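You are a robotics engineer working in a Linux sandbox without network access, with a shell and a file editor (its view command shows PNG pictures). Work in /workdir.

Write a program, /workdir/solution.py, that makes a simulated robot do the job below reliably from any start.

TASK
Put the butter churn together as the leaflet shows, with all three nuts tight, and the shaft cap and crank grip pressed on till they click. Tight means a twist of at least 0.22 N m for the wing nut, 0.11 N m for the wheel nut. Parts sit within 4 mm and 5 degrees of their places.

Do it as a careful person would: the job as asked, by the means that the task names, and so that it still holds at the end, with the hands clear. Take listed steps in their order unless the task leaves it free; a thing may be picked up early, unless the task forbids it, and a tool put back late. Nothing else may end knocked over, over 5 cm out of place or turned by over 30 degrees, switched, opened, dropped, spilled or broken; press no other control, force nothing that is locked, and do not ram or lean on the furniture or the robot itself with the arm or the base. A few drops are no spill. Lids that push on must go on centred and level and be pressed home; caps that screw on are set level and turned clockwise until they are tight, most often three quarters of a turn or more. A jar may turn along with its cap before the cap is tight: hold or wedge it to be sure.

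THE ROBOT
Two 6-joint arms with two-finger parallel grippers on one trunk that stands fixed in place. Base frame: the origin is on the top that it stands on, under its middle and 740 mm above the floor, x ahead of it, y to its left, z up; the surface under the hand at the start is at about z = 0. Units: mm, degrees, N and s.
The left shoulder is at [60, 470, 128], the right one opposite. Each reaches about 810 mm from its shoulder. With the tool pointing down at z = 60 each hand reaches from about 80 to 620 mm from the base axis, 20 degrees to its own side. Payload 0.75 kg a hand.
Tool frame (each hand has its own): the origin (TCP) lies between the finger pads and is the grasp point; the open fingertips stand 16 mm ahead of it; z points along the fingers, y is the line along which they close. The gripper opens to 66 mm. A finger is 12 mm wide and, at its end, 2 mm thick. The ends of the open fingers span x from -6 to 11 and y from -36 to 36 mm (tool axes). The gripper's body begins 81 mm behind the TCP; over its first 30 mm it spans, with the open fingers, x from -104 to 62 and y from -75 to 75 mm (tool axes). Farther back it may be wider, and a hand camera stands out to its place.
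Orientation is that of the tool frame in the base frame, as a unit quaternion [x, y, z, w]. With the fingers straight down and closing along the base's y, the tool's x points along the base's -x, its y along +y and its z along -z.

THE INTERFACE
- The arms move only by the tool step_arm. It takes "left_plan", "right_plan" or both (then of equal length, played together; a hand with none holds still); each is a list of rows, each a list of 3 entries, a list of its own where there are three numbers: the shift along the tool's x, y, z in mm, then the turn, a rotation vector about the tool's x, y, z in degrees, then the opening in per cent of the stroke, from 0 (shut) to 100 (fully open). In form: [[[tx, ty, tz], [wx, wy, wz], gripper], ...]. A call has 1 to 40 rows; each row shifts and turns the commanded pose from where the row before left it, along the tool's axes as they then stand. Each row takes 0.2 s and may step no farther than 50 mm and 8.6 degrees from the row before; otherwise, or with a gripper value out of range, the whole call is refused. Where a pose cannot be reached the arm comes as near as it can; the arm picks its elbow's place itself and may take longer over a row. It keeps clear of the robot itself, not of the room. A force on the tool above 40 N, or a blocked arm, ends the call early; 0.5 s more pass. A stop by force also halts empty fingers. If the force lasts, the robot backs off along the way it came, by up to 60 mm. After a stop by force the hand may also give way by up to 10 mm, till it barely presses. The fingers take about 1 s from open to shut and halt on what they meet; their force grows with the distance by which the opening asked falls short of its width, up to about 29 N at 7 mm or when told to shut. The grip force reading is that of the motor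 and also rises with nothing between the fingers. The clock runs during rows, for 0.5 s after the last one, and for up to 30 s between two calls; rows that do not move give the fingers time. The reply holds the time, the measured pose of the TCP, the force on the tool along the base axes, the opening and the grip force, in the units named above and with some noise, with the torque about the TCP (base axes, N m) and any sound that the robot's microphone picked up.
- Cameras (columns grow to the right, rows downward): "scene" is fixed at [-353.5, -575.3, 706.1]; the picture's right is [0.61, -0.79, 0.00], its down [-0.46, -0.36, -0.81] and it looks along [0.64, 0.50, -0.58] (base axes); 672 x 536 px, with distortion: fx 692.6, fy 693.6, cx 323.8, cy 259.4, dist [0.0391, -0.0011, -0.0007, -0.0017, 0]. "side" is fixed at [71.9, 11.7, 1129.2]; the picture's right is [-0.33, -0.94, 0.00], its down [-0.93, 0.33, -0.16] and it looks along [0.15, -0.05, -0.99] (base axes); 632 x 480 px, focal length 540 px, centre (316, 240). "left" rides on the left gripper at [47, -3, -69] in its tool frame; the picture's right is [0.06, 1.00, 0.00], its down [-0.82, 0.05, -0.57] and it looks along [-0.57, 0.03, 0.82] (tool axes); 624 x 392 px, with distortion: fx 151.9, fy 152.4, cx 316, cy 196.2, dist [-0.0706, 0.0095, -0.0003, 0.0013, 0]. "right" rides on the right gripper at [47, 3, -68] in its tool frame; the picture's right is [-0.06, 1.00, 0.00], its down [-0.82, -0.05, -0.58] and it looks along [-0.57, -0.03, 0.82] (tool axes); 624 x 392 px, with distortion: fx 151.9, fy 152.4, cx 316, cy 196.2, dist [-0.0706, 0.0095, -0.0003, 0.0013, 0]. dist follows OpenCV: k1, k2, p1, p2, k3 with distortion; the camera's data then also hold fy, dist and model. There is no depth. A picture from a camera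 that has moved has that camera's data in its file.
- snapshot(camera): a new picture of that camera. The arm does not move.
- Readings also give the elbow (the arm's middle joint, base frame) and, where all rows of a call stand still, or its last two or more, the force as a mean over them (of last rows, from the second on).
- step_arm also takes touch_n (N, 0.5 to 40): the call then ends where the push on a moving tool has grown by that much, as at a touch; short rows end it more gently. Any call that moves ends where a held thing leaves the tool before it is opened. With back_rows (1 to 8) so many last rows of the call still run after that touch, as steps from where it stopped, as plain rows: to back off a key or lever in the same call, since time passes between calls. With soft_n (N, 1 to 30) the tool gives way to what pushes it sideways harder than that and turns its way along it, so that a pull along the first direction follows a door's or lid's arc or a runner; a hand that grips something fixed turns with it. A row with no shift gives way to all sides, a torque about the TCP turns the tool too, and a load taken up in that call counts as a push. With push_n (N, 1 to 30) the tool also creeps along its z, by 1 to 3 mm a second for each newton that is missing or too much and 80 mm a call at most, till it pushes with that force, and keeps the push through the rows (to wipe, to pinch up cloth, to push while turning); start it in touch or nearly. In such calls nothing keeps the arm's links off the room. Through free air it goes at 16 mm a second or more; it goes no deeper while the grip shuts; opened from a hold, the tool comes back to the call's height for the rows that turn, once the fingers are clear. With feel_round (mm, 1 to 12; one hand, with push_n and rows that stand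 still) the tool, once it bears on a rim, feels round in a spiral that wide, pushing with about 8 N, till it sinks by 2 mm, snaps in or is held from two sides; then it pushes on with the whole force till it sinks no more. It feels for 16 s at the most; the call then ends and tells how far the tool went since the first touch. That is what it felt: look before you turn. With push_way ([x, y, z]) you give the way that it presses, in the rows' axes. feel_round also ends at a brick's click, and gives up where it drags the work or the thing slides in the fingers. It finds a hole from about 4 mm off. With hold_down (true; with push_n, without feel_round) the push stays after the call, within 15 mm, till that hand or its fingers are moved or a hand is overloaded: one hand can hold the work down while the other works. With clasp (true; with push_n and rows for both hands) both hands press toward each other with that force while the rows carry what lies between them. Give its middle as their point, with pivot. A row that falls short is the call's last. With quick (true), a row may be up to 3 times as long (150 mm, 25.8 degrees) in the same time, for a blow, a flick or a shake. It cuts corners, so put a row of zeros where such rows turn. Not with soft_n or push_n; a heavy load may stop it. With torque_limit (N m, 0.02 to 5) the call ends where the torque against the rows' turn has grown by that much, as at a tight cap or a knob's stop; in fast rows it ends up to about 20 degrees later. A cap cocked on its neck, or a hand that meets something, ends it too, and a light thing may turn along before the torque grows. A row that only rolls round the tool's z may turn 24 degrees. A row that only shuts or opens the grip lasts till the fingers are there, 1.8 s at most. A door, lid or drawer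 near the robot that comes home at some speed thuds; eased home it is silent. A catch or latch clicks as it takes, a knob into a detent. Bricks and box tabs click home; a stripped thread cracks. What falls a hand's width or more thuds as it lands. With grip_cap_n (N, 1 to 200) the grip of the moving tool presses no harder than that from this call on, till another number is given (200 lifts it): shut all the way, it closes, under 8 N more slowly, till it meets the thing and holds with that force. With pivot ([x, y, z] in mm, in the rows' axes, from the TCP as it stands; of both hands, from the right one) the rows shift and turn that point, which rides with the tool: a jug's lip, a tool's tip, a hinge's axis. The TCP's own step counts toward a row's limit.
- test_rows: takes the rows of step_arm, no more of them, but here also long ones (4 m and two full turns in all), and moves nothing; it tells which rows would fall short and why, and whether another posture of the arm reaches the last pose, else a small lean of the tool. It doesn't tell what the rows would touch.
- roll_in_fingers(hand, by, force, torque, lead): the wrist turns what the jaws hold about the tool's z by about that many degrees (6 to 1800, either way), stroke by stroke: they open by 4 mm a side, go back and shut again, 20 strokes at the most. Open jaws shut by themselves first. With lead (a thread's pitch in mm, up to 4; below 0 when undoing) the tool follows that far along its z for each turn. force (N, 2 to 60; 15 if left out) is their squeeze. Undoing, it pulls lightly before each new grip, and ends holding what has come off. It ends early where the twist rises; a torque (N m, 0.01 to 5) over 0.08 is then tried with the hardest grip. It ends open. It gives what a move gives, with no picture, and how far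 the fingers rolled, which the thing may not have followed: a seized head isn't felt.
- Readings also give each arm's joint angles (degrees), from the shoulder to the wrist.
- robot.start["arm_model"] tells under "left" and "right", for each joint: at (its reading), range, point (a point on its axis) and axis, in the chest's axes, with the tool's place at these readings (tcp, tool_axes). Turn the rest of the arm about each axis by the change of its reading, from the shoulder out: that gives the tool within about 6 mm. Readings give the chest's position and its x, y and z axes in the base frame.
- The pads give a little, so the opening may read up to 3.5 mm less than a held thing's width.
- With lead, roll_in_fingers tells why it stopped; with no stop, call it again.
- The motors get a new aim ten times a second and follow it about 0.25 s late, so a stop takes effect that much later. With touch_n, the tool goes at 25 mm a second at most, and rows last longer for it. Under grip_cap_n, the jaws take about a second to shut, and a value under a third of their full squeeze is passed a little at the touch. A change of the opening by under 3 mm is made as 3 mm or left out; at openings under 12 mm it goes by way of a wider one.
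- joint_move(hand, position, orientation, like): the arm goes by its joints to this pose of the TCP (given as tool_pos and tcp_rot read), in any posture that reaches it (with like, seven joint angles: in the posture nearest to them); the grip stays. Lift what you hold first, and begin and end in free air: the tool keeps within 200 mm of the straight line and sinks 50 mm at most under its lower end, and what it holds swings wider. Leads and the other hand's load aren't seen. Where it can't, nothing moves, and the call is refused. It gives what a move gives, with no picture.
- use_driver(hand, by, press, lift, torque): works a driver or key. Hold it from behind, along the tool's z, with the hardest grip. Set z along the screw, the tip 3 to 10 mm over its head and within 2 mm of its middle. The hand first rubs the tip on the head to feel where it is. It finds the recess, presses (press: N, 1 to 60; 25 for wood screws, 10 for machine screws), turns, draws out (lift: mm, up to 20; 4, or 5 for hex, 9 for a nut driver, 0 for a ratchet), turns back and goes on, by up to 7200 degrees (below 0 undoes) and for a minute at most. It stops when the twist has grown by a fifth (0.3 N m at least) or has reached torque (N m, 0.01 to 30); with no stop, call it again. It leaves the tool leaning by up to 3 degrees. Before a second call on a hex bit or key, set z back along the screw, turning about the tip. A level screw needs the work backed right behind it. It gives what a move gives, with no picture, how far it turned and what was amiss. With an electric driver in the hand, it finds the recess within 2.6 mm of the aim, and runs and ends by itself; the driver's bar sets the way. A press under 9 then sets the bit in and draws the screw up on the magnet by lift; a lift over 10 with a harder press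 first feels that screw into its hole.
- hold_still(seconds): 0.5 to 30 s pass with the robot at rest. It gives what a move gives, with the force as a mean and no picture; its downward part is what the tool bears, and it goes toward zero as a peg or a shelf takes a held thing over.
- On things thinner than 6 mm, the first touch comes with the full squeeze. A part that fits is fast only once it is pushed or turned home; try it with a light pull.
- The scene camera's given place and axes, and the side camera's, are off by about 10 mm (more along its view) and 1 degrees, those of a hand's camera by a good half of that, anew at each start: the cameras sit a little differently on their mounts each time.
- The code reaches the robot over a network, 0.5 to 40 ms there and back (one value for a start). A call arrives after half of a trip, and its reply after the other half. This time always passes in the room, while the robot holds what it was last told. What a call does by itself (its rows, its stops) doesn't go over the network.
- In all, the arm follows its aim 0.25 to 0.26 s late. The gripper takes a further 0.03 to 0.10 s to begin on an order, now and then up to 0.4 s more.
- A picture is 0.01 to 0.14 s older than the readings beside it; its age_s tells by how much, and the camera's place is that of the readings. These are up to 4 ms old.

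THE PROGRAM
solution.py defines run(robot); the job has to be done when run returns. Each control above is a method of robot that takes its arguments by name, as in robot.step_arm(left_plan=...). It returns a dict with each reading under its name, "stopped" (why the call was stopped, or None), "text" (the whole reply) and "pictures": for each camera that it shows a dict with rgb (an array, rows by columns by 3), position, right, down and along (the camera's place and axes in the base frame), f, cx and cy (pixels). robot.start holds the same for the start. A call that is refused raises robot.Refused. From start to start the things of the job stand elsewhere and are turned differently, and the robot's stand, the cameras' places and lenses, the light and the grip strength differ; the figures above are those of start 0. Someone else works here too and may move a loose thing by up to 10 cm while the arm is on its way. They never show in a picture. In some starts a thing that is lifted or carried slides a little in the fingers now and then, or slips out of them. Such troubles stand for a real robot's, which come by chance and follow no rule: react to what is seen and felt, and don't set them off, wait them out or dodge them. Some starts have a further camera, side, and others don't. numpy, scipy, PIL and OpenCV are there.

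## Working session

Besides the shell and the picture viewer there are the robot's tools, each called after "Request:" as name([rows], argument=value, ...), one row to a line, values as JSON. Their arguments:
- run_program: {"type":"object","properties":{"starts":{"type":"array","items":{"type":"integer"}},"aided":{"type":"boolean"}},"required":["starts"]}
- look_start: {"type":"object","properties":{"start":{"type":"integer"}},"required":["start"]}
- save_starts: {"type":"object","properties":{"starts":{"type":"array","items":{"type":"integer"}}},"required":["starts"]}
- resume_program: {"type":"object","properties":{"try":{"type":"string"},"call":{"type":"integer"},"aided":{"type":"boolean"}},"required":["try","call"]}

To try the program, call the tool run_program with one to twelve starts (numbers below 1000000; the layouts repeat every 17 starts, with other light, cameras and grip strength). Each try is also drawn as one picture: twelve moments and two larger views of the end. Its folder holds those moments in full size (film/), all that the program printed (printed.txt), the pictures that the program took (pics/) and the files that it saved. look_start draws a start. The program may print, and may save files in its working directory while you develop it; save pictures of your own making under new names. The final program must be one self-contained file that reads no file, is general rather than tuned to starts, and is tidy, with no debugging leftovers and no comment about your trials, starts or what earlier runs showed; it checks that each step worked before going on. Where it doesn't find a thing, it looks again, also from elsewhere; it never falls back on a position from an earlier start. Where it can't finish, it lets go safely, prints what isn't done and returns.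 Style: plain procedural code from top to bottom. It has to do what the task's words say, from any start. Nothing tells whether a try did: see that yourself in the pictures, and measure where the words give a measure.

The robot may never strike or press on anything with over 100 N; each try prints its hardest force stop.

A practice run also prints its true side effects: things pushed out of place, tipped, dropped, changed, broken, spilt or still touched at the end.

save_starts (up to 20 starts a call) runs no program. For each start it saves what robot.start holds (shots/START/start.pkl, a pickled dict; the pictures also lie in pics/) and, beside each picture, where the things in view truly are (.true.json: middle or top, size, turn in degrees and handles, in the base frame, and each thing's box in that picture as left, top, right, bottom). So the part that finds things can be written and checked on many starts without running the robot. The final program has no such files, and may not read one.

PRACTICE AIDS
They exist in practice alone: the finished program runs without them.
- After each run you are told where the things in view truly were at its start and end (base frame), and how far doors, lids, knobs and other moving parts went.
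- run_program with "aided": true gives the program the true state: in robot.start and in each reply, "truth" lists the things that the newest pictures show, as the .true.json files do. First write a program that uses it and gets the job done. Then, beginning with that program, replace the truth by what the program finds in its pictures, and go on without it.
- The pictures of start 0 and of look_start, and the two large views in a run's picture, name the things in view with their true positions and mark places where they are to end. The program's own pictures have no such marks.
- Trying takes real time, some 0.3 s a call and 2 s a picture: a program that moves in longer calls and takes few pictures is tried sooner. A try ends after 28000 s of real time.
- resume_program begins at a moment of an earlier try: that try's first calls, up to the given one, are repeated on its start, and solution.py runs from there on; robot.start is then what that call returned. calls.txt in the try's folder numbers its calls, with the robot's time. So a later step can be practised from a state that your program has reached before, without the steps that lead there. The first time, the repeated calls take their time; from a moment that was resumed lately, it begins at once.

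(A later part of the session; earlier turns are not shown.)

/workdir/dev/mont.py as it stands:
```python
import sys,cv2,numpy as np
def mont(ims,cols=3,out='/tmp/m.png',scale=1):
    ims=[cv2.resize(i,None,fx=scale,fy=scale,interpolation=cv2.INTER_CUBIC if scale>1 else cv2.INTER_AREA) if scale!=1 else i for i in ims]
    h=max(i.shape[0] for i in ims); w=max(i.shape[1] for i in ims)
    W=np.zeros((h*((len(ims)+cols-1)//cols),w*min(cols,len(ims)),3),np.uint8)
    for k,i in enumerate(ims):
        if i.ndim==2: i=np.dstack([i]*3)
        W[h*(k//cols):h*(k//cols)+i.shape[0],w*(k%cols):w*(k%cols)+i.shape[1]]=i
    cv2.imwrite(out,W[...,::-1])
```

```bash
cd /workdir; cat src/d_shapes.py src/e_fit.py
```

```text
# ---------------------------------------------------------------- the parts' shapes

def circle(radius, at=(0, 0)):
    a = np.linspace(0, 2 * np.pi, 97)[:-1]
    return np.c_[np.cos(a), np.sin(a)] * radius + at


def rounded(length, width, corner=0.0):
    """Outline of a rectangle with round corners."""
    quarter = circle(corner)[:25:4] + [length / 2 - corner, width / 2 - corner]
    return np.vstack([quarter, quarter[::-1] * [-1, 1], -quarter, quarter[::-1] * [1, -1]])


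def repeated(piece, count):
    """Outline made of a piece that repeats round the middle."""
    return np.vstack([np.array(piece) @ rot_z(360 * k / count)[:2, :2].T for k in range(count)])


def filled(outlines, cell):
    """A raster of the area within some outlines, with the origin in its middle."""
    half = int(max(abs(o).max() for o in outlines) / cell) + 3
    raster = np.zeros((2 * half + 1, 2 * half + 1), np.uint8)
    for outline in outlines:
        cv2.fillPoly(raster, [np.round((outline[:, ::-1] / cell + half) * 16).astype(np.int32)], 1, shift=4)
    return raster, half


def joined(*outlines):
    raster, half = filled(outlines, 0.1)
    contour = cv2.findContours(raster, cv2.RETR_EXTERNAL, cv2.CHAIN_APPROX_NONE)[0][0]
    return (cv2.approxPolyDP(contour, 1.2, True)[:, 0, ::-1] - half) * 0.1


def slab(outline, low, high, hole=False, axes=np.eye(3), rims=(True, True)):
    """An outline drawn out between two heights."""
    raster, half = filled([outline], 0.25)
    depth = cv2.distanceTransform(raster, cv2.DIST_L2, 3) - cv2.distanceTransform(1 - raster, cv2.DIST_L2, 3)
    return Record(outline=outline, low=low, high=high, hole=hole, axes=axes, rims=rims, depth=depth * 0.25, half=half,
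                  profile=None)


def turned(profile, at=(0, 0), hole=False, rims=(True, True)):
    """A round piece, from its radius at rising heights."""
    profile = np.array(profile, float)
    return Record(profile=profile, at=np.array(at, float), low=profile[0, 0], high=profile[-1, 0], hole=hole,
                  axes=np.eye(3), rims=rims)


def disc(radius, low, high, at=(0, 0), hole=False, rims=(True, True)):
    return turned([(low, radius), (high, radius)], at, hole, rims)


def depth_in(piece, points):
    """How far points lie inside a piece; negative outside."""
    local = points @ piece.axes
    if piece.profile is None:
        index = np.clip(np.round(local[:, :2] / 0.25).astype(int) + piece.half, 0, 2 * piece.half)
        across = piece.depth[index[:, 0], index[:, 1]]
    else:
        across = np.interp(local[:, 2], *piece.profile.T) - norm(local[:, :2] - piece.at)
    return across if piece.hole else np.minimum(across, np.minimum(local[:, 2] - piece.low, piece.high - local[:, 2]))


def inside(shape, points):
    solid = np.zeros(len(points), bool)
    near = np.flatnonzero((norm(points[:, :2]) < shape.radius) & (points[:, 2] > 0) & (points[:, 2] < shape.height))
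    points = points[near]
    for piece in shape.pieces:
        if piece.hole:
            solid[near] &= ~((depth_in(piece, points) > -0.4) & (points[:, 2] >= piece.low) & (points[:, 2] <= piece.high))
        else:
            solid[near] |= depth_in(piece, points) > 0.4
    return solid


def along_outline(outline, spacing):
    """Evenly spaced points of an outline, with its direction there."""
    closed = np.vstack([outline, outline[:1]])
    run = np.r_[0, np.cumsum(norm(np.diff(closed, axis=0)))]
    marks = np.arange(0.4, run[-1] - 0.3, spacing)
    ahead, behind = (np.column_stack([np.interp(marks + d, run, column) for column in closed.T]) for d in (0.3, -0.3))
    return (ahead + behind) / 2, (ahead - behind) / norm(ahead - behind)[:, None]


def make_shape(pieces, spacing, period=0, clear=False):
    """A part's edges (point, direction), round flanks (axis point, radius, slope) and balls. period: its symmetry."""
    edges, flanks, balls = [np.zeros((0, 6))], [np.zeros((0, 5))], []
    for piece in pieces:
        round_piece = piece.profile is not None
        rims = [circle(r, piece.at) for r in piece.profile[[0, -1], 1]] if round_piece else [piece.outline] * 2
        for outline, z, shown in zip(rims, (piece.low, piece.high), piece.rims):
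            xy, way = along_outline(outline, min(spacing, np.ptp(outline) / 6))
            if shown:
                edges.append(np.c_[np.c_[xy, np.full(len(xy), z)] @ piece.axes.T, np.c_[way, 0 * way[:, 0]] @ piece.axes.T])
        if piece.hole:
            continue
        levels = np.arange(piece.low + 1, piece.high - 0.9, spacing)
        if round_piece:
            radii = [np.interp(levels + d, *piece.profile.T) for d in (0, 0.5, -0.5)]
            flanks.append(np.c_[np.tile(piece.at, (len(levels), 1)), levels, radii[0], radii[1] - radii[2]])
        elif len(piece.outline) == 4:
            edges += [np.c_[np.tile(corner, (len(levels), 1)), levels, np.tile(UP, (len(levels), 1))]
                      for corner in piece.outline]
        widest = circle(piece.profile[:, 1].max(), piece.at) if round_piece else piece.outline
        if np.ptp(widest, axis=0).max() < 16:
            balls.append(rod((*widest.mean(0), piece.low + 2), (*widest.mean(0), piece.high - 2), np.ptp(widest[:, 0]) / 2))
        else:
            xy = along_outline(widest, 7)[0]
            for z in np.arange(piece.high - 1, piece.low, -14):
                balls.append(np.c_[np.c_[xy, np.full(len(xy), z)] @ piece.axes.T, np.full(len(xy), 1.5)])
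    edges, balls = np.vstack(edges), np.vstack(balls)
    top = max(piece.high for piece in pieces if piece.axes[2, 2] > 0.9)
    return Record(pieces=pieces, clear=clear, edges=edges, flanks=np.vstack(flanks), balls=balls, period=period,
                  radius=(norm(balls[:, :2]) + balls[:, 3]).max() + 2.5, height=top + 10)


def square(side):
    return repeated([(side / 2, side / 2)], 4)


def gear(teeth, root, tip, root_width, middle_width, tip_width):
    flank = np.array([(root, root_width / 2), (0.45 * root + 0.55 * tip, middle_width / 2), (tip, tip_width / 2)])
    return repeated(np.vstack([flank * [1, -1], flank[::-1]]), teeth)


STUD, AXLE, CORK_HOLE, CRANK = 72.0, 50.0, -33.0, 29.0
TOP, BOTTOM, NEITHER = (False, True), (True, False), (False, False)


def make_shapes():
    ends = ((STUD, 0), (-STUD, 0))
    wing = np.array([(7.5, 3), (15.7, 6.2), (18, 15.5), (17.2, 18.2), (14, 19.8), (10.5, 19.4), (6.5, 11)])
    knob = [(0, 7.5), (24, 7.5), (29, 8.5), (36, 10.2), (42, 10.3), (45.5, 9.5), (47.5, 7.5), (48, 5)]
    knurl = repeated([polar(12.2, 0)[:2], polar(11, 22.5)[:2]], 8)
    pin = [disc(7, 10, 12, (CRANK, 0), rims=TOP), disc(2.8, 12, 27, (CRANK, 0), rims=TOP)]
    return {
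        "base": make_shape([slab(rounded(190, 130, 14), 0, 10), disc(59, 10, 15.5, rims=TOP),
                            disc(55, 10, 15.5, hole=True, rims=TOP)]
                           + [piece for at in ends for piece in (
                               disc(7, 10, 13, at, rims=TOP), disc(3.7, 13, 148, at, rims=TOP))], 5, 180),
        "jar": make_shape([disc(52, 0, 112), disc(49, 4, 112, hole=True, rims=TOP), disc(11, 4, 31.5, rims=TOP),
                           disc(6.6, 30, 31.5, hole=True, rims=TOP)], 5, clear=True),
        "holder": make_shape([disc(22, 0, 26)], 3),
        "shaft": make_shape([disc(3.5, 0, 25, rims=BOTTOM), disc(9, 25, 29), slab(square(8), 29, 94, rims=NEITHER),
                             disc(3.5, 96, 136, rims=NEITHER), slab(square(5), 136, 151, rims=NEITHER),
                             disc(2, 152, 158, rims=TOP)], 2, 90),
        "paddle": make_shape([slab(repeated([(10.8, -3), (40.8, -3), (40.8, 3), (10.8, 3), (10.8, 10.8)], 4), 0, 30),
                              slab(square(8.7), 0, 30, hole=True, rims=TOP)], 3, 90),
        "seal": make_shape([disc(48, 0, 11, rims=BOTTOM), disc(55, 11, 14), disc(43.4, 0, 14, hole=True)], 4),
        "lid": make_shape([slab(joined(circle(58.3), rounded(172, 30, 8), circle(15, (0, AXLE))), 0, 14), disc(12, 14, 26),
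                           disc(3.7, 14, 47, (0, AXLE)), disc(2.7, 47, 55, (0, AXLE), rims=TOP),
                           disc(3.9, 0, 26, hole=True, rims=TOP), disc(9.6, 0, 14, (0, CORK_HOLE), True, TOP)]
                          + [disc(4.6, 0, 14, at, True, TOP) for at in ends], 4, 360),
        "wing nut": make_shape([disc(7.8, 0, 11.3), slab(wing, -2, 2, axes=rot_x(90)),
                                slab(wing * [-1, 1], -2, 2, axes=rot_x(90)), disc(4.4, 0, 11.3, hole=True)], 1.2, 180),
        "cork": make_shape([turned([(0, 8.2), (2, 9.2), (11, 9.2)], rims=BOTTOM), disc(12.9, 11, 25.3)], 1.5),
        "pinion": make_shape([slab(gear(10, 9, 13.8, 3.8, 3, 1.5) @ rot_z(18)[:2, :2].T, 0, 9.7), disc(8, 9.7, 16, rims=TOP),
                              slab(square(5.9), 0, 16, hole=True, rims=TOP)], 1.2, 180),
        "cap": make_shape([turned([(0, 8), (12.5, 8), (14.2, 7.2)]), disc(2.4, 0, 7, hole=True, rims=BOTTOM)], 1.2),
        "spacer": make_shape([disc(9.4, 0, 12), disc(4.4, 0, 12, hole=True)], 1.2),
        "wheel": make_shape([slab(gear(32, 35.5, 40.3, 5, 3.4, 1.4) @ rot_z(5.625)[:2, :2].T, 0, 10, rims=TOP),
                             disc(11, 10, 19), *pin, disc(3.9, 0, 19, hole=True, rims=TOP)], 2, 360),
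        "wheel nut": make_shape([disc(7.8, 0, 11, rims=BOTTOM), slab(knurl, 11, 21.5)], 1.2, 45),
        "grip": make_shape([turned(knob, rims=BOTTOM), disc(3.5, 0, 15, hole=True, rims=BOTTOM)], 1.5),
        "wheel from afar": make_shape([disc(38.5, 0, 10, rims=TOP), disc(11, 10, 19), *pin], 3, 360),
        "pinion from afar": make_shape([disc(12.3, 0, 9.7), disc(8, 9.7, 16, rims=TOP)], 2),
        "wheel nut from afar": make_shape([disc(7.8, 0, 11, rims=BOTTOM), disc(11.7, 11, 21.5)], 2),
        "crank pin": make_shape(pin, 1, 360),
        "shaft's top": make_shape([slab(square(5), 136, 151, rims=NEITHER), disc(2, 152, 158, rims=TOP)], 1, 90),
        "pinion's hole": make_shape([disc(8, 9.7, 16, rims=NEITHER), slab(square(5.9), 0, 16, hole=True, rims=TOP)], 0.5, 90),
    }


# ---------------------------------------------------------------- fitting shapes to the edges in pictures

RAY_STEPS = np.r_[0.8, 1.6, 2.5, 4:30:2, 30:130:5]


def edge_maps(view):
    """The products of the picture's colour slopes, in units of its noise."""
    if not hasattr(view, "slopes"):
        image = blur(np.sqrt(view.rgb.astype(np.float32) + 3), 0.8)
        grey = image.mean(2, keepdims=True)
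        image = grey + 1.6 * (image - grey)
        du, dv = cv2.Scharr(image, cv2.CV_32F, 1, 0), cv2.Scharr(image, cv2.CV_32F, 0, 1)
        slopes = np.dstack([(du * du).sum(2), (du * dv).sum(2), (dv * dv).sum(2)])
        noise = np.percentile(slopes[..., 0] + slopes[..., 2], 35)
        view.slopes = slopes / np.float32(max(noise, 3.0))
    return view.slopes


def unseen(view, points, solids):
    """Which points are off the picture, or behind the fingers or some solids (shape, place, axes)."""
    pixels = project(view, points)
    hidden = (pixels < 3).any(1) | (pixels > np.array(view.rgb.shape[1::-1]) - 4).any(1)
    way = view.eye - points
    length = norm(way)[:, None]
    marks = (points[:, None] + (way / length)[:, None] * np.minimum(RAY_STEPS, length)[..., None]).reshape(-1, 3)
    for shape, p, axes in solids:
        if not shape.clear:
            hidden |= inside(shape, (marks - p) @ axes).reshape(len(points), -1).any(1)
    by_the_hand = view.eye - (way / length)[:, None] * np.minimum(np.arange(16, 110, 3), length)[..., None]
    x, y, z = np.moveaxis((by_the_hand - view.p) @ view.axes, 2, 0)
    back, out = 16 - z, abs(y) - view.opening / 2
    return hidden | ((back > -1.5) & (abs(x - PAD) < 6.5 + 0.25 * back) & (out > -0.7) & (out < 4.5 + 0.27 * back)).any(1)


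def seen_edges(view, shape, p, axes, others=()):
    """Points and directions, in the part's axes, of the edges that this view should show."""
    eye = (view.eye - p) @ axes
    points, ways = [shape.edges[:, :3]], [shape.edges[:, 3:]]
    middle, radius, slope = shape.flanks[:, :3], shape.flanks[:, 3], shape.flanks[:, 4]
    to_eye = eye - middle
    cosine = (radius + slope * to_eye[:, 2]) / np.maximum(norm(to_eye[:, :2]), 1e-6)
    shows = abs(cosine) < 0.9
    for side in (1, -1):
        a = np.arctan2(to_eye[shows, 1], to_eye[shows, 0]) + side * np.arccos(cosine[shows])
        out = np.c_[np.cos(a), np.sin(a), 0 * a]
        points.append(middle[shows] + out * radius[shows, None])
        ways.append(UP + out * slope[shows, None])
    points, ways = np.vstack(points), np.vstack(ways)
    solids = [(shape, p, axes)] + [(part.shape, part.p, part.axes) for part in others]
    shown = ~unseen(view, points @ axes.T + p, solids)
    return points[shown], ways[shown]


def edge_tracks(views, shape, p, axes, others, pivot, basis):
    """For each view: pixels and normals of the edges, and how the pixels move with the part's six freedoms."""
    tracks = []
    for view in views:
        points, ways = seen_edges(view, shape, p, axes, others)
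        points, ways = points @ axes.T + p, ways @ axes.T
        pixels = project(view, points)
        tangent = project(view, points + 0.1 * ways) - pixels
        scale = 0.1 * view.matrix[0, 0] / norm(points - view.eye)
        long = norm(tangent) > 0.3 * scale
        points, pixels, tangent = points[long], pixels[long], tangent[long] / norm(tangent[long])[:, None]
        shifts = [0.1 * b for b in basis.T] + [np.cross(0.1 * DEG * b, points - pivot) for b in basis.T]
        motion = np.stack([project(view, points + s) - pixels for s in shifts], 2) / 0.1
        if len(points):
            tracks.append((edge_maps(view), pixels, tangent[:, ::-1] * [1, -1], motion))
    return tracks


def across_edges(slopes, pixels, normals):
    """Squared slope across and along the edges, at pixels (..., edge, 2)."""
    s = sample(slopes, pixels)
    u, v = normals.T
    across = s[..., 0] * u * u + 2 * s[..., 1] * u * v + s[..., 2] * v * v
    return np.maximum(across, 0), np.maximum(s[..., 0] + s[..., 2] - across, 0)


def edge_support(tracks, steps):
    """How well the pictures bear out the edges, from 0 to about 1, after each of these steps."""
    total, count = 0, 0
    for slopes, pixels, normals, motion in tracks:
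        some = np.s_[::max(len(pixels) * len(steps) // 400000, 1)]
        shifted = pixels[some] + np.einsum("nuk,hk->hnu", motion[some], steps)
        across, along = across_edges(slopes, shifted, normals[some])
        support = (across - along) / (across + along + 6) * (0.6 + 0.4 * across / (across + 150))
        total, count = total + support.mean(1) * len(pixels), count + len(pixels)
    return total / max(count, 1) + np.zeros(len(steps))


def edge_misfits(tracks, reach):
    """Distance to the picture's edge along each normal, its weight, and how it changes with the six freedoms."""
    offsets = np.arange(-reach - 1, reach + 1.1, 0.5)
    misfits, weights, changes = [], [], []
    for slopes, pixels, normals, motion in tracks:
        across, along = across_edges(slopes, pixels + offsets[:, None, None] * normals, normals)
        strength = np.sqrt(across)
        peaks = (strength[2:-2] >= strength[1:-3]) & (strength[2:-2] > strength[3:-1]) & (across[2:-2] > along[2:-2])
        merit = peaks * np.sqrt(strength[2:-2]) * np.exp(-0.5 * (offsets[2:-2, None] / (0.6 * reach)) ** 2)
        best, each = merit.argmax(0) + 2, np.arange(len(pixels))
        three = [strength[best + d, each] for d in (-2, 0, 2)]
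        misfits.append(offsets[best] + np.clip(peak_offset(three), -0.5, 0.5))
        weights.append((merit.max(0) > 0) * three[1] ** 2 / (three[1] ** 2 + 12))
        changes.append(np.einsum("nu,nuk->nk", normals, motion))
    return np.concatenate(misfits), np.concatenate(weights), np.vstack(changes)


def fit(views, shape, p, axes, spread, others=(), pivot=None, basis=np.eye(3), search=True):
    """Fits a shape to the views, starting from a pose that is known to within spread (3 mm, 3 degrees along basis).

    Gives place, axes and the edges' support."""
    spread, total = np.array(spread, float), np.zeros(6)
    pivot = p if pivot is None else pivot
    widest = 3 + spread[3:].argmax()
    if spread[widest] > 10:
        angles = np.linspace(-1, 1, 2 * int(spread[widest] / 14 + 0.5) + 1)
        turns = [rot(a * spread[widest] * basis[:, widest - 3]) for a in angles]
        spread[widest] = 6
        fits = [fit(views, shape, pivot + turn @ (p - pivot), turn @ axes, spread, others, pivot, basis) for turn in turns]
        shown = np.array([sum(len(seen_edges(view, shape, *fitted[:2], others)[0]) for view in views) for fitted in fits])
        trust = np.minimum(shown / (0.7 * shown.max() + 1), 1)  # a pose that hides most edges is easily borne out
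        return fits[int(np.argmax(trust * [support for _, _, support in fits] - 0.02 * angles ** 2))]
    free = spread > 0
    dice = np.random.default_rng(0)
    for stage in ((1.0, 0.25) if search else ()) + (None,) * 5:
        tracks = edge_tracks(views, shape, p, axes, others, pivot, basis)
        if sum(len(track[1]) for track in tracks) < 12:
            return p, axes, 0.0
        if stage:
            steps = dice.uniform(-1.5, 1.5, (1500, 6)) * spread * stage
            for shrink in (0.25, 0.1, 0):
                merit = edge_support(tracks, steps) - 0.01 * (((total + steps)[:, free] / spread[free]) ** 2).sum(1)
                best = steps[np.argsort(-merit)[:10]]
                steps = np.vstack([best, np.repeat(best, 30, 0) + dice.normal(0, shrink * stage, (300, 6)) * spread])
            step = best[0]
        else:
            misfit, weight, change = edge_misfits(tracks, 2)
            step = np.zeros(6)
            for _ in range(3):
                w = weight / (1 + ((misfit - change @ step) / 0.5) ** 2) / 1.5 ** 2
                a = change[:, free]
                step[free] = np.linalg.solve(a.T @ (a * w[:, None]) + np.diag(spread[free] ** -2),
                                             a.T @ (w * misfit) - total[free] / spread[free] ** 2)
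        total += step
        turn = rot(basis @ step[3:])
        p, axes, pivot = pivot + turn @ (p - pivot) + basis @ step[:3], turn @ axes, pivot + basis @ step[:3]
    return p, axes, float(edge_support(tracks, step[None])[0])


def crispness(views, part):
    """The mean strength of the pictures' edges along those of a fitted part."""
    tracks = edge_tracks(views, part.shape, part.p, part.axes, (), part.p, np.eye(3))
    return np.sqrt(np.concatenate([across_edges(*track[:3])[0] for track in tracks] + [[0]])).mean()


def evidence(view, shape, p, axes, support):
    """How many edge points of a fitted shape a view bears out."""
    return support * len(seen_edges(view, shape, p, axes)[0])


def edges_near(view, pixels, normals):
    return edge_misfits([(edge_maps(view), pixels, normals, np.zeros((len(pixels), 2, 6)))], 2)[:2]


def clear_edges(view, part):
    """Pixels and normals of those of a part's edges that a view shows clearly."""
    for _, pixels, normals, _ in edge_tracks([view], part.shape, part.p, part.axes, (), part.p, np.eye(3)):
        misfit, weight = edges_near(view, pixels, normals)
        clear = (weight > 0.7) & (abs(misfit) < 1)
        return (pixels + misfit[:, None] * normals)[clear], normals[clear]
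    return np.zeros((0, 2)), np.zeros((0, 2))


def share_in_place(view, pixels, normals):
    """The share of some edges that a view still shows where they were, in the direction in which it is least."""
    if len(pixels) < 12:
        return 0.0
    misfit, weight = edges_near(view, pixels, normals)
    pull = (normals @ circle(1)[:48:4].T) ** 4
    return ((((weight > 0.4) & (abs(misfit) < 0.7)) @ pull + 0.5) / (pull.sum(0) + 1)).min()
```

```bash
cd /workdir; for s in 160 161; do grep -E "\|[0-9]+ (wheel|pin) |===== 1[5-7]|seated\? wheel" runs/057_start$s/notes.txt | head -14 | cut -c1-200; echo; done; echo ALL; for d in runs/057_* runs/056_* runs/054_*; do echo -n "$d: "; grep -E "\|[0-9]+ (wheel|pin) |===== 17" $d/notes.txt | grep -B2 "===== 17" | head -2 | cut -d' ' -f2- | tr '\n' ' ' | cut -c1-150; echo; done
```

```text
1436|328 ===== 15 the wheel clock 2600 cpu 187
1441|330 pin 0 [0.09 0.14 0.63]
1472|338 pin 2 [0.06 0.14 0.69]
1515|346 seated? wheel home [ 0.24 -0.02  0.43] 0.37 high [0.02 0.28 0.91] 0.37 tilt 0.6 <rel(1,-50) z151.0 y-42.0 t0>
1515|346 ===== 16 the wheel nut clock 2724 cpu 198
1669|373 pin 1 [0.08 0.1  0.15]
1669|373 wheel -52.03 0.35 <rel(1,-49) z151.0 y-41.0 t0>
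1669|373 seated? wheel nut home [0.85 0.74 0.5 ] 0.45 high [0.53 1.06 0.81] 0.48 tilt 0.3 <rel(1,-50) z172.0 y18.0 t0>
1669|373 ===== 17 the grip clock 3069 cpu 206
2049|482 pin 1 [0.05 0.05 0.22]
2049|482 wheel -35.29 0.39 <rel(1,-49) z151.0 y-35.0 t0>
2109|510 pin 0 [0.06 0.08 0.3 ]
2109|510 wheel -35.26 0.49 <rel(1,-49) z151.0 y-35.0 t0>
2172|538 pin 0 [0.04 0.06 0.16]

1287|241 ===== 15 the wheel clock 2268 cpu 153
1292|243 pin 0 [0.07 0.16 0.64]
1363|251 seated? wheel home [-0.21  0.91  0.54] 0.49 high [-0.24  0.92  0.59] 0.49 tilt 0.3 <rel(-1,50) z151.0 y54.0 t0>
1363|251 ===== 16 the wheel nut clock 2392 cpu 159
1501|277 pin 0 [0.07 0.08 0.44]
1501|277 wheel 54.1 0.45 <rel(0,50) z151.0 y55.0 t0>
1501|277 seated? wheel nut home [0.55 0.75 0.38] 0.47 high [-0.21  1.03  0.66] 0.48 tilt 1.1 <rel(-1,50) z172.0 y72.0 t0>
1501|277 ===== 17 the grip clock 2693 cpu 168
2251|425 pin 4 [0.08 0.09 0.55]
2251|425 wheel 102.74 0.41 <rel(-0,49) z151.0 y103.0 t0>

ALL
runs/057_start152: pin 0 [0.07 0.08 0.32] wheel 71.51 0.45 <rel(-0,50) z151.0 y72.0 t0> 

runs/057_start153: pin 0 [0.09 0.14 0.45] wheel 127.19 0.40 <rel(0,51) z151.0 y128.0 t0> 

runs/057_start154: pin 0 [0.04 0.04 0.21] wheel -65.98 0.40 <rel(-1,50) z151.0 y-67.0 t0> 

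runs/057_start156: 
runs/057_start157: pin 0 [0.06 0.09 0.24] wheel -73.75 0.48 <rel(2,52) z151.0 y-73.0 t0> 

runs/057_start158: pin 0 [0.09 0.1  0.45] wheel 80.04 0.40 <rel(1,51) z151.0 y80.0 t0> 

runs/057_start159: pin 0 [0.08 0.08 0.27] wheel -72.73 0.41 <rel(1,50) z151.0 y-74.0 t0> 

runs/057_start160: pin 1 [0.08 0.1  0.15] wheel -52.03 0.35 <rel(1,-49) z151.0 y-41.0 t0> 

runs/057_start161: pin 0 [0.07 0.08 0.44] wheel 54.1 0.45 <rel(0,50) z151.0 y55.0 t0> 

runs/057_start162: pin -1 [0.05 0.06 0.55] wheel 93.22 0.44 <rel(-0,52) z151.0 y93.0 t0> 

runs/057_start163: pin 1 [0.11 0.12 0.44] wheel 110.75 0.30 <rel(-0,52) z151.0 y110.0 t0> 

runs/057_start164: pin 0 [0.1  0.17 0.48] wheel 134.75 0.42 <rel(-1,50) z151.0 y134.0 t0> 

runs/056_start142: pin 0 [0.1  0.1  0.45] wheel 121.66 0.43 <rel(-0,49) z151.0 y121.0 t0> 

runs/056_start143: pin 1 [0.07 0.09 0.24] wheel -40.62 0.42 <rel(1,-50) z151.0 y-41.0 t0> 

runs/056_start145: pin 1 [0.08 0.09 0.52] wheel 125.62 0.39 <rel(-0,51) z151.0 y126.0 t0> 

runs/056_start150: 
runs/056_start151: pin 0 [0.03 0.05 0.4 ] wheel 21.51 0.47 <rel(-1,50) z151.0 y22.0 t0> 

runs/054_start120: 
runs/054_start122: 
runs/054_start123: 
runs/054_start124: 
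runs/054_start125: pin 0 [0.06 0.09 0.35] wheel -89.78 0.49 <rel(-0,50) z151.0 y-91.0 t0> 

runs/054_start126: 
runs/054_start127: pin 1 [0.1  0.12 0.46] wheel 130.31 0.46 <rel(0,50) z151.0 y131.0 t0> 

runs/054_start128: 
runs/054_start129: pin 0 [0.07 0.11 0.34] wheel 62.36 0.37 <rel(-1,52) z151.0 y62.0 t0> 

runs/054_start130: 
runs/054_start131: 
```

```bash
cd /workdir; cat dev/pv.py; ls runs/057_start161/ runs/057_start161/pics | head -30; cat src/g_handle.py
```

```text
import sys,glob,cv2,json
sys.path.insert(0,'/workdir/dev')
from mont import mont
run=sys.argv[1]; a,b=int(sys.argv[2]),int(sys.argv[3]); sc=float(sys.argv[4]) if len(sys.argv)>4 else 0.75; st=int(sys.argv[5]) if len(sys.argv)>5 else 1
P=sorted(glob.glob('/workdir/runs/%s/pics/*.png'%run),key=lambda n:int(n.split('/')[-1].split('_')[0]))
n=sum('snapshot' in l for l in open('/workdir/runs/%s/calls.txt'%run)); P=P[-n:]
ims=[]
for k in range(a,b+1,st):
    im=cv2.imread(P[k-1])[...,::-1].copy(); cv2.putText(im,str(k),(5,20),0,.7,(255,255,0),2); ims.append(im)
    j=json.load(open(P[k-1][:-3]+'json')); print(k,P[k-1].split('/')[-1],[round(x) for x in j['position']])
mont(ims,3,'/tmp/m.png',sc)
runs/057_start161/:
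calls.txt
cp_s1.pkl
cp_s10.pkl
cp_s11.pkl
cp_s12.pkl
cp_s13.pkl
cp_s14.pkl
cp_s15.pkl
cp_s16.pkl
cp_s17.pkl
cp_s18.pkl
cp_s2.pkl
cp_s3.pkl
cp_s4.pkl
cp_s5.pkl
cp_s6.pkl
cp_s7.pkl
cp_s8.pkl
cp_s9.pkl
film
film.png
log.pkl
notes.txt
pics
printed.txt
solution.py

runs/057_start161/pics:
000_left.json

# ---------------------------------------------------------------- taking parts and setting them down

# How each upright part is taken: radius and height of the point between the pads, the lowest level for the
# fingertips, the width there, and the bearings of the closing line.
ALL_ROUND = range(0, 180, 15)
GRIPS = {
    "jar": (50.5, 97, 82, 3, range(0, 360, 15)),
    "shaft": (0, 113, 100, 7, ALL_ROUND),
    "paddle": (0, 23, 15, 30.5, (45, 135)),
    "seal": (49.2, 12, 3, 11.6, range(0, 360, 15)),
    "lid": (0, 21, 16, 24, ALL_ROUND),
    "wing nut": (0, 9, 5, 15.6, [90]),
    "cork": (0, 19, 13, 26, ALL_ROUND),
    "pinion": (0, 6, 2.5, 26.5, range(18, 180, 36)),
    "cap": (0, 8, 3, 16, ALL_ROUND),
    "spacer": (0, 7, 2.5, 19, ALL_ROUND),
    "wheel": (0, 15, 11.5, 22, ALL_ROUND),
    "wheel nut": (0, 16, 9, 22.6, np.arange(22.5, 180, 45)),
    "grip": (0, 39, 28, 20.6, ALL_ROUND),
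}
# For a part on its side or on its head: the height along its axis at which it is taken, and the width there.
LYING_GRIPS = {"wing nut": (15.5, 36), "grip": (38, 20.6), "cork": (17, 25.8), "cap": (8.5, 16), "spacer": (8, 18.8),
               "pinion": (7.5, 26.5), "wheel nut": (15, 23)}
GRIP_NECK = 14, 15
# How a part lies on its side: its axes and the height of its origin.
LYING = {"wing nut": (rot_x(90), 7.8), "grip": (rot_y(86), 7.5), "cork": (rot_y(90), 12.9), "cap": (rot_y(90), 8),
         "spacer": (rot_y(90), 9.4), "pinion": (rot_y(90), 12.8), "wheel nut": (rot_y(90), 11.5)}
# How far the hand can lean over when it stands a part up, and from what tilt the part then rights itself.
LEANS = {"wing nut": (46, 25), "grip": (58, 3)}
PITCHES, LYING_PITCHES, ROLLS = (0, 15, -15, 30, -30), (0, 20, -20, 30, -30, 39, -39), (0, 7, -7)


# The least support by which a part counts as seen; glass, teeth and thin steel show their edges less clearly.
FAINT = {"jar": 0.18, "shaft": 0.2, "wheel": 0.18, "pinion": 0.24, "wing nut": 0.28, "wheel nut": 0.28, "grip": 0.4}


def is_seen(part, support):
    return support > FAINT.get(part.name, 0.3)


def named(name, slot=0):
    return [part for part in world.parts if part.name == name][slot]


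def upright(part):
    return part.axes[2, 2] > 0.9


def on_head(axes):
    return axes[2, 2] < -0.9


def overturned(axes):
    """Whether a part is on its head or, as a wing nut can be, propped on its wings."""
    return axes[2, 2] < -0.3


def middle(part):
    return part.p + part.axes[:, 2] * (part.shape.height - 10) / 2


def grasps(part, pitches, rolls, snug):
    """The ways to take a part: pose of the tool, the point between the pads and the part's width there.

    Snug ones need less room, and only serve to move a part as it lies."""
    if upright(part):
        radius, height, floor, width, bearings = GRIPS[part.name]
        own = bearing(part.axes[:, 0])
        spots = [(part.p + part.axes @ polar(radius, b, height), own + b) for b in bearings]
        floor += part.p[2]
    else:
        (height, width), floor = GRIP_NECK if snug and part.name == "grip" else LYING_GRIPS[part.name], 0.0
        bearings = range(0, 180, 20) if on_head(part.axes) else [bearing(part.axes[:, 2]) + 90]
        spots = [(part.p + height * part.axes[:, 2], closing) for closing in bearings]
    top = part.p[2] + (part.shape.balls @ np.r_[part.axes[2], 1]).max()
    wings = part.axes[:, 0] * (part.name == "wing nut")
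    opening = width + (9 if width > 31 or snug else 16)
    pad = 1.0 if part.name == "wheel nut" and upright(part) else PAD  # it is turned about the wrist's own axis
    for spot, closing in spots:
        for yaw in (closing + 90, closing - 90):
            slope = np.clip(0.6 * np.arcsin(wings[2]) / DEG, -20, 20) * np.sign(wings @ polar(1, yaw + 90))
            for pitch in pitches:
                point = spot + polar(19 * abs(wings[2]) * np.tan(pitch * DEG), yaw)  # over the lower wing's tip
                for roll in rolls if abs(wings[2]) < 0.15 else (0,):
                    axes = rot_z(yaw) @ rot_x(slope + roll) @ facing(0, pitch)
                    tip = floor + 5 * abs(axes[2, 0]) + (opening / 2 + 2) * abs(axes[2, 1])
                    beyond = max((point[2] - tip) / -axes[2, 2], -3 if wings.any() else 2.5)
                    beyond = beyond if upright(part) else min(beyond, 1.4 * height - 7)
                    p = point + axes @ [-pad, 0, beyond - 16]
                    yield Record(p=p, axes=axes, point=point, width=width, opening=opening, pitch=pitch, roll=roll, snug=snug,
                                 rise=max(top - tip, 0) + 16, in_hand=(part.p - p) @ axes, in_hand_axes=axes.T @ part.axes)


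def strain_of_pose(arm, p, axes, rise, opening, balls, margin):
    """How awkward it is to come down to a pose from above; None if it cannot be done."""
    if not (within_reach(arm, p, axes, 598) and within_reach(arm, p + rise * UP, axes, 598)):
        return None
    q = joints_for(arm, p, axes)
    gap = clearance(arm, q, balls, opening)
    if gap > margin:
        gap = min(gap, clearance(arm, joints_for(arm, p + rise * UP, axes), balls, opening))
    if gap < margin:
        return None
    stretch = norm(p - WRIST * axes[:, 2] - arm.shoulder)
    return 0.05 * abs(q[5]) + 0.1 * abs(q[3]) + 0.5 * max(stretch - 575, 0) + 1.5 * max(14 - gap, 0)


def pegs(part):
    """The balls of a part's axle or pin, which the hand must keep off."""
    balls = part.shape.balls
    return balls[(part.name in ("lid", "wheel")) & (balls[:, 2] > 15) & (norm(balls[:, :2]) > 20)]


def ranked_grasps(arm, part, pitches, rolls=(0,), snug=False):
    balls, ranked = np.vstack([things(but=part), moved(pegs(part), part.p, part.axes)]), []
    margin = 3 if part.p[2] < 9 and not snug else 0
    for grasp in grasps(part, pitches, rolls, snug):
        cost = strain_of_pose(arm, grasp.p, grasp.axes, grasp.rise + 10, grasp.opening, balls, margin)
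        if cost is not None:
            grasp.cost = cost + 0.6 * abs(grasp.pitch) + 2 * abs(grasp.roll) + world.dice.uniform(0, 4 * world.setbacks)
            ranked.append(grasp)
    return sorted(ranked, key=lambda grasp: grasp.cost)


def holding_pose(hold, p, axes):
    """The tool's pose that puts a held part at this pose."""
    tool = axes @ hold.in_hand_axes.T
    return p - tool @ hold.in_hand, tool


def neighbours(part, within=130):
    return [other for other in world.parts if other is not getattr(part, "stands_for", part) and other.found
            and norm((other.p - part.p)[:2]) < within]


def refit(part, views, spread=3.0):
    """Fits a resting part to some views; gives the support. A lying wing nut may have rolled onto a wing."""
    yaw = 2 * spread if part.shape.period or not upright(part) else 0
    roll = 8 * (part.name == "wing nut" and not upright(part))
    part.p, part.axes, support = fit(views, part.shape, part.p, part.axes, [spread, spread, 0, roll, 0, yaw], neighbours(part),
                                     middle(part), rot_z(bearing(part.axes[:, 2])))
    return support


def carry_along(arm):
    """Updates the held part's pose from the tool's."""
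    part = arm.held
    part.p, part.axes = arm.p + arm.axes @ part.in_hand, arm.axes @ part.in_hand_axes


def come_down_on(arm, part, grasp):
    """Brings the open fingers round a part, by sight."""
    p, axes = holding_pose(grasp, part.p, part.axes)
    travel(arm, p + (grasp.rise + 10) * UP, axes)
    views = [look(arm)]
    support = refit(part, views)
    note('hover', part.name, arm.name, grasp.pitch, '%.2f' % support)
    if not is_seen(part, support):
        raise Trouble("the %s is not where it was" % part.name)
    p, axes = holding_pose(grasp, part.p, part.axes)
    settle(arm, p + grasp.rise * UP, axes, 0.9, back=10, tries=3)
    depth = p[2] - 0.8 * (not upright(part))
    if not sink(arm, depth, 10) and arm.force[2] < 4.5:  # it is only the joints' friction that holds the hand up
        arm.level = arm.p[2]
        sink(arm, depth)
    ease_off(arm, 2)
    support = refit(part, views + [look(arm)], 1.5)
    p, axes = holding_pose(grasp, part.p, part.axes)
    note('at grasp', (arm.p - p) @ axes, '%.2f' % support)
    if not is_seen(part, support) or arm.p[2] > p[2] + 4:
        relax(arm)
        move_to(arm, arm.p + (grasp.rise + 10) * UP)
        raise Trouble("the fingers do not get round the %s" % part.name)
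    if abs((p - arm.p) @ axes[:, 0]) > 2:
        edge_up(arm, at_height(p, arm.p[2]), axes)


def take(arm, part, grasp):
    """Takes a part with the grasp, as it lies now, and lifts it a little."""
    make_way(arm)
    set_fingers(arm, grasp.opening)
    come_down_on(arm, part, grasp)
    set_fingers(arm, 0)
    note('shut', arm.opening, grasp.width)
    if not max(grasp.width - 4.5, 1.2) < arm.opening < grasp.width + 4:
        set_fingers(arm, grasp.opening)
        move_to(arm, arm.p + (grasp.rise + 10) * UP)
        part.dropped = True
        raise Trouble("the fingers have not got hold of the %s" % part.name)
    arm.held, part.grasp, part.width, part.in_holder, part.sounded = part, grasp, grasp.width, False, 0
    part.in_hand, part.in_hand_axes = (part.p - arm.p) @ arm.axes, arm.axes.T @ part.axes
    part.in_hand[1], part.pinch = grasp.in_hand[1], (grasp.point - grasp.p) @ grasp.axes
    view = look(arm)
    fitted = fit_in_hand(view, part, [0.7, 1, 0.3, 0.7, 0.3, 3])
    part.support = fitted[2]
    keep_hold(arm, view, fitted)
    move_to(arm, arm.p + 30 * UP, step=8)
    measure_hold(arm, look(arm))


def fit_in_hand(view, part, spread, slid=0):
    """Fits a held part to a view, with the spread given along the axes of the tool less its pitch; the part may have slid."""
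    turns = part.shape.period > 0 or part.name in ("jar", "seal") or not upright(part)
    axes = view.axes @ part.in_hand_axes
    return fit([view], part.shape, view.p + view.axes @ part.in_hand - slid * axes[:, 2], axes,
               np.r_[spread[:5], spread[5] * turns], (), view.p + view.axes @ part.pinch, view.axes @ rot_y(part.grasp.pitch))


def keep_hold(arm, view, fitted):
    """Takes a fit as the way the held part sits in the fingers, and remembers where the view shows its edges."""
    part = arm.held
    note('hold', part.name, (fitted[0] - view.p) @ view.axes - part.in_hand, rot_vector(view.axes.T @ fitted[1] @ part.in_hand_axes.T), fitted[2])
    part.p, part.axes, _ = fitted
    part.in_hand, part.in_hand_axes = (part.p - view.p) @ view.axes, view.axes.T @ part.axes
    part.edges = clear_edges(view, part)
    carry_along(arm)


def measure_hold(arm, view):
    """Finds anew how the held part sits in the fingers if its edges have moved in the picture.

    The worse it fits compared with when it was taken, the wider it is looked for."""
    part = arm.held
    carry_along(arm)
    share = share_in_place(view, *part.edges)
    note('in place', part.name, '%.2f' % share, len(part.edges[0]), seen(part.name))
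    if share > 0.5:
        if part.name == "lid":  # most of its edges stay in place when it turns
            keep_hold(arm, view, fit_in_hand(view, part, [0.8, 0.2, 0.1, 0.1, 0.1, 12]))
        return
    best = fit_in_hand(view, part, [1.5, 1.5, 1, 1, 1 if part.name == "shaft" else 2, 12 if part.name == "lid" else 3])
    slide = 2 + 0.05 * part.shape.height
    searches = [(below, (3, 1.5, slide, *tilts, 6), 0) for below, *tilts in ((0.85, 3, 22), (0.65, 15, 10), (0.5, 3, 100))]
    if part.name == "shaft":
        searches = [(0.85 + slid / 200, (2, 1, 5, 1.5, 15, 15), slid) for slid in (0, 12, 24, 36)]
    near = best
    for below, spread, slid in searches:
        if (near if slid else best)[2] < below * part.support:
            wide = fit_in_hand(view, part, spread, slid)
            note('  near, far', evidence(view, part.shape, *best), evidence(view, part.shape, *wide), best[2], wide[2], part.support)
            gain = 1.4 if norm(wide[0] - best[0]) < 3.5 and wide[1][:, 2] @ best[1][:, 2] > np.cos(6 * DEG) else 1.15
            if wide[2] > gain * best[2] and evidence(view, part.shape, *wide) > gain * evidence(view, part.shape, *best) + 10:
                best = wide
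    keep_hold(arm, view, best)


def has_slid(part):
    """Tells whether a held part has tilted in the fingers; its grasp is then taken to be as it is now."""
    slid = part.in_hand_axes[:, 2] @ part.grasp.in_hand_axes[:, 2] < np.cos(5 * DEG)
    if slid:
        part.grasp = Record(**{**vars(part.grasp), "in_hand": part.in_hand, "in_hand_axes": part.in_hand_axes})
    return slid


def relax(arm):
    """Takes the strain out of the arm where it stands."""
    drive(arm, [arm.q - sag(arm.q)], 4)


def let_go(arm):
    part = arm.held
    carry_along(arm)
    relax(arm)
    set_fingers(arm, part.grasp.opening)
    arm.held = None
    move_to(arm, arm.p + (part.grasp.rise + 10) * UP, step=10)


def footprint(part):
    return moved(part.shape.balls, part.p, part.axes) * [1, 1, 0, 1]


def free_spots(part, keep_off):
    """Spots of the table with room for a part, the roomy and near ones first."""
    spots = MAP[::8, ::8].reshape(-1, 3).astype(float)
    reach = np.min([norm((spots - arm.shoulder)[:, :2]) for arm in world.arms], 0)
    spots = spots[(reach > 240) & (reach < 545)]
    spots = spots[[cv2.pointPolygonTest(world.table, spot[:2], False) > 0 for spot in spots]]
    balls = np.vstack([footprint(other) for other in world.parts if other.found and other is not part] + list(keep_off)
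                      + [TRUNK[TRUNK[:, 2] < 120] + [0, 0, 0, 25], world.leaflet_balls + [0, 0, 0, 25]])
    spare = np.array([(norm(balls[:, :2] - spot[:2]) - balls[:, 3]).min() for spot in spots])
    spare -= part.shape.radius if upright(part) else part.shape.height - 10
    order = np.argsort(0.15 * norm(spots - part.p) - np.minimum(spare, 55))
    return spots[order][spare[order] > 14]


def tilt_left(part, grasp):
    """How far from upright a part still is when the hand leans over as far as it can; 90 if it would not stand then.

    For an overturned part: how far from lying on its side."""
    most, steady = LEANS.get(part.name, (46, 15))
    most -= 7 * (grasp.in_hand_axes[0, 2] > 0.3)  # the hand's long side is then the low one
    tilt = np.arccos(np.clip(-grasp.in_hand_axes[2, 2], -1, 1)) / DEG - 90 * overturned(grasp.axes @ grasp.in_hand_axes)
    return max(tilt - most, 0) if tilt - most < steady and not grasp.snug else 90


def set_down_poses(part, grasp, spot):
    """Poses of a held part on the table at a spot: upright or on its side if it can be, or else as it lay."""
    tilt, way, axes = tilt_left(part, grasp), np.cross(UP, grasp.in_hand_axes[2]), grasp.axes @ grasp.in_hand_axes
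    way, z = way / max(norm(way), 1e-9), (grasp.p + grasp.axes @ grasp.in_hand)[2]
    if tilt < 90 and overturned(axes):
        z, axes = LYING[part.name][1] + 20 * np.sin(tilt * DEG), rot(way * (90 + tilt))
    elif tilt < 90:
        z, axes = 7.6 * np.sin(tilt * DEG), rot(way * tilt)
    return [(spot + z * UP, rot_z(yaw) @ axes) for yaw in range(0, 360, 20)]


def handy_poses(arm, part, grasp, spot, balls):
    """The four handiest poses in which an arm can set a part down at a spot."""
    poses = [(strain_of_pose(arm, *holding_pose(grasp, p, axes), grasp.rise + 14, grasp.opening, balls, 4), n, p, axes)
             for n, (p, axes) in enumerate(set_down_poses(part, grasp, spot))]
    return [pose[2:] for pose in sorted(pose for pose in poses if pose[0] is not None)[:4]]


def at_rest(part, p, axes):
    """The part as it will rest once it is let go at this pose."""
    if axes[2, 2] > 0.9:
        p, axes = at_height(p, 0), rot_z(bearing(axes[:, 0]))
    elif not on_head(axes) and part.name != "wing nut":
        lying, z = LYING[part.name]
        p, axes = at_height(p, z), rot_z(bearing(axes[:, 2]) - bearing(lying[:, 2])) @ lying
    return Record(**{**vars(part), "p": p, "axes": axes, "stands_for": part})


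def plan_shifting(part, spots, suits=lambda rest: True, snug=False):
    """An arm and a grasp with which a part can be brought to one of the spots so that it suits there, and its pose."""
    choices = [(tilt_left(part, grasp) // 8, grasp.cost, arm.name, n, arm, grasp) for arm in world.arms
               for n, grasp in enumerate(ranked_grasps(arm, part, PITCHES if upright(part) else LYING_PITCHES, ROLLS, snug))]
    balls, tried = things(but=part), {}
    for *_, arm, grasp in sorted(choices):
        kind = arm.name, grasp.pitch, grasp.roll, round(grasp.in_hand_axes[0, 2])
        tried[kind] = tried.get(kind, 0) + 1
        if tried[kind] > 2:
            continue
        for spot in [spot for spot in spots if norm((spot - arm.shoulder)[:2]) < 585 + 3 * abs(grasp.pitch)][:25]:
            for p, axes in handy_poses(arm, part, grasp, spot, balls):
                if suits(at_rest(part, p, axes)):
                    return arm, grasp, p, axes
    return None


def set_down(arm, p, axes):
    """Sets the held part down on the table at a pose, and looks where it has come to rest."""
    part = arm.held
    tool = holding_pose(part.grasp, p, axes)[1]
    travel(arm, p - tool @ part.in_hand + 30 * UP, tool)
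    measure_hold(arm, look(arm))
    if has_slid(part):
        raise Trouble("the %s has slid in the fingers" % part.name)
    tool_p = p - tool @ part.in_hand
    settle(arm, tool_p + 14 * UP, tool, 2, back=10, tries=1)
    sink(arm, tool_p[2] - 1.5, 8)
    note('set down', arm.p - tool_p, arm.force)
    let_go(arm)
    rest = at_rest(part, p, axes)
    part.p, part.axes = at_height(part.p, rest.p[2]), rest.axes
    support = refit(part, [look(arm)], 4)
    part.dropped |= not (is_seen(part, support) and upright(part))
    note('rests', part.p, '%.2f' % support, seen(part.name))


def shift_part(part, arm, grasp, p, axes):
    """Takes a part and sets it down elsewhere on the table."""
    note('shift', part.name, arm.name, grasp.pitch, grasp.roll, part.p, '->', p, axes[:, 2])
    take(arm, part, grasp)
    set_down(arm, p, axes)


def put_back(arm):
    """Sets the held part down on a free spot near by."""
    part, base = arm.held, named("base")
    carry_along(arm)
    if norm((part.p - base.p)[:2]) < 90:
        follow(arm, raised(arm, arm.q, arm.p[2] + max(190 - part.p[2], 15)) or [arm.q], 8)
    measure_hold(arm, look(arm))
    has_slid(part)
    balls = things()
    for spot in free_spots(part, [np.array([np.r_[base.p, 110]])]):
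        for p, axes in handy_poses(arm, part, part.grasp, spot, balls):
            if route(arm, arm.q, joints_for(arm, *holding_pose(part.grasp, p + 30 * UP, axes)), 7):
                note('put back', part.name, p)
                return set_down(arm, p, axes)
    raise Trouble("there is no room to set the %s down" % part.name)


def clear_away(part, keep_off):
    """Sets a part down out of the way, within the working arm's reach if it can be."""
    examine(part)
    spots = free_spots(part, keep_off)
    plan = (plan_shifting(part, [spot for spot in spots if norm((spot - world.worker.shoulder)[:2]) < 550], stands_or_can)
            or plan_shifting(part, spots, stands_or_can) or plan_shifting(part, spots) or plan_shifting(part, spots, snug=True))
    if plan:
        shift_part(part, *plan)
    return bool(plan)


def can_be_taken(part):
    """Whether a hand can take a part so that it can then stand upright."""
    pitches = (0, 15, -15) if upright(part) else LYING_PITCHES
    return any(tilt_left(part, grasp) < 90 for arm in world.arms for grasp in ranked_grasps(arm, part, pitches, ROLLS))


def stands_or_can(part):
    return upright(part) or can_be_taken(part)


def make_room(part):
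    """Clears away a loose part that keeps the hands from this one; tells whether there was one."""
    loose = sorted((other for other in neighbours(part) if other.name in GRIPS and not other.fitted and not other.in_holder),
                   key=lambda other: norm(other.p - part.p))
    for group in [[other] for other in loose] + [loose]:
        everything, world.parts = world.parts, [other for other in world.parts if not any(other is one for one in group)]
        freed = can_be_taken(part)
        world.parts = everything
        if freed and any(clear_away(other, [np.array([np.r_[part.p, 90], np.r_[named("base").p, 140]])]) for other in group):
            return True
    return False
```

```bash
cd /workdir; python3 dev/pv.py 057_start161 290 295 1.0
```

```text
290 1632_left.png [141, -33, 117]
291 1634_left.png [141, -33, 140]
292 1639_left.png [351, 167, 300]
293 1648_left.png [350, 167, 299]
294 1663_left.png [350, 167, 298]
295 1688_left.png [354, 185, 252]
```

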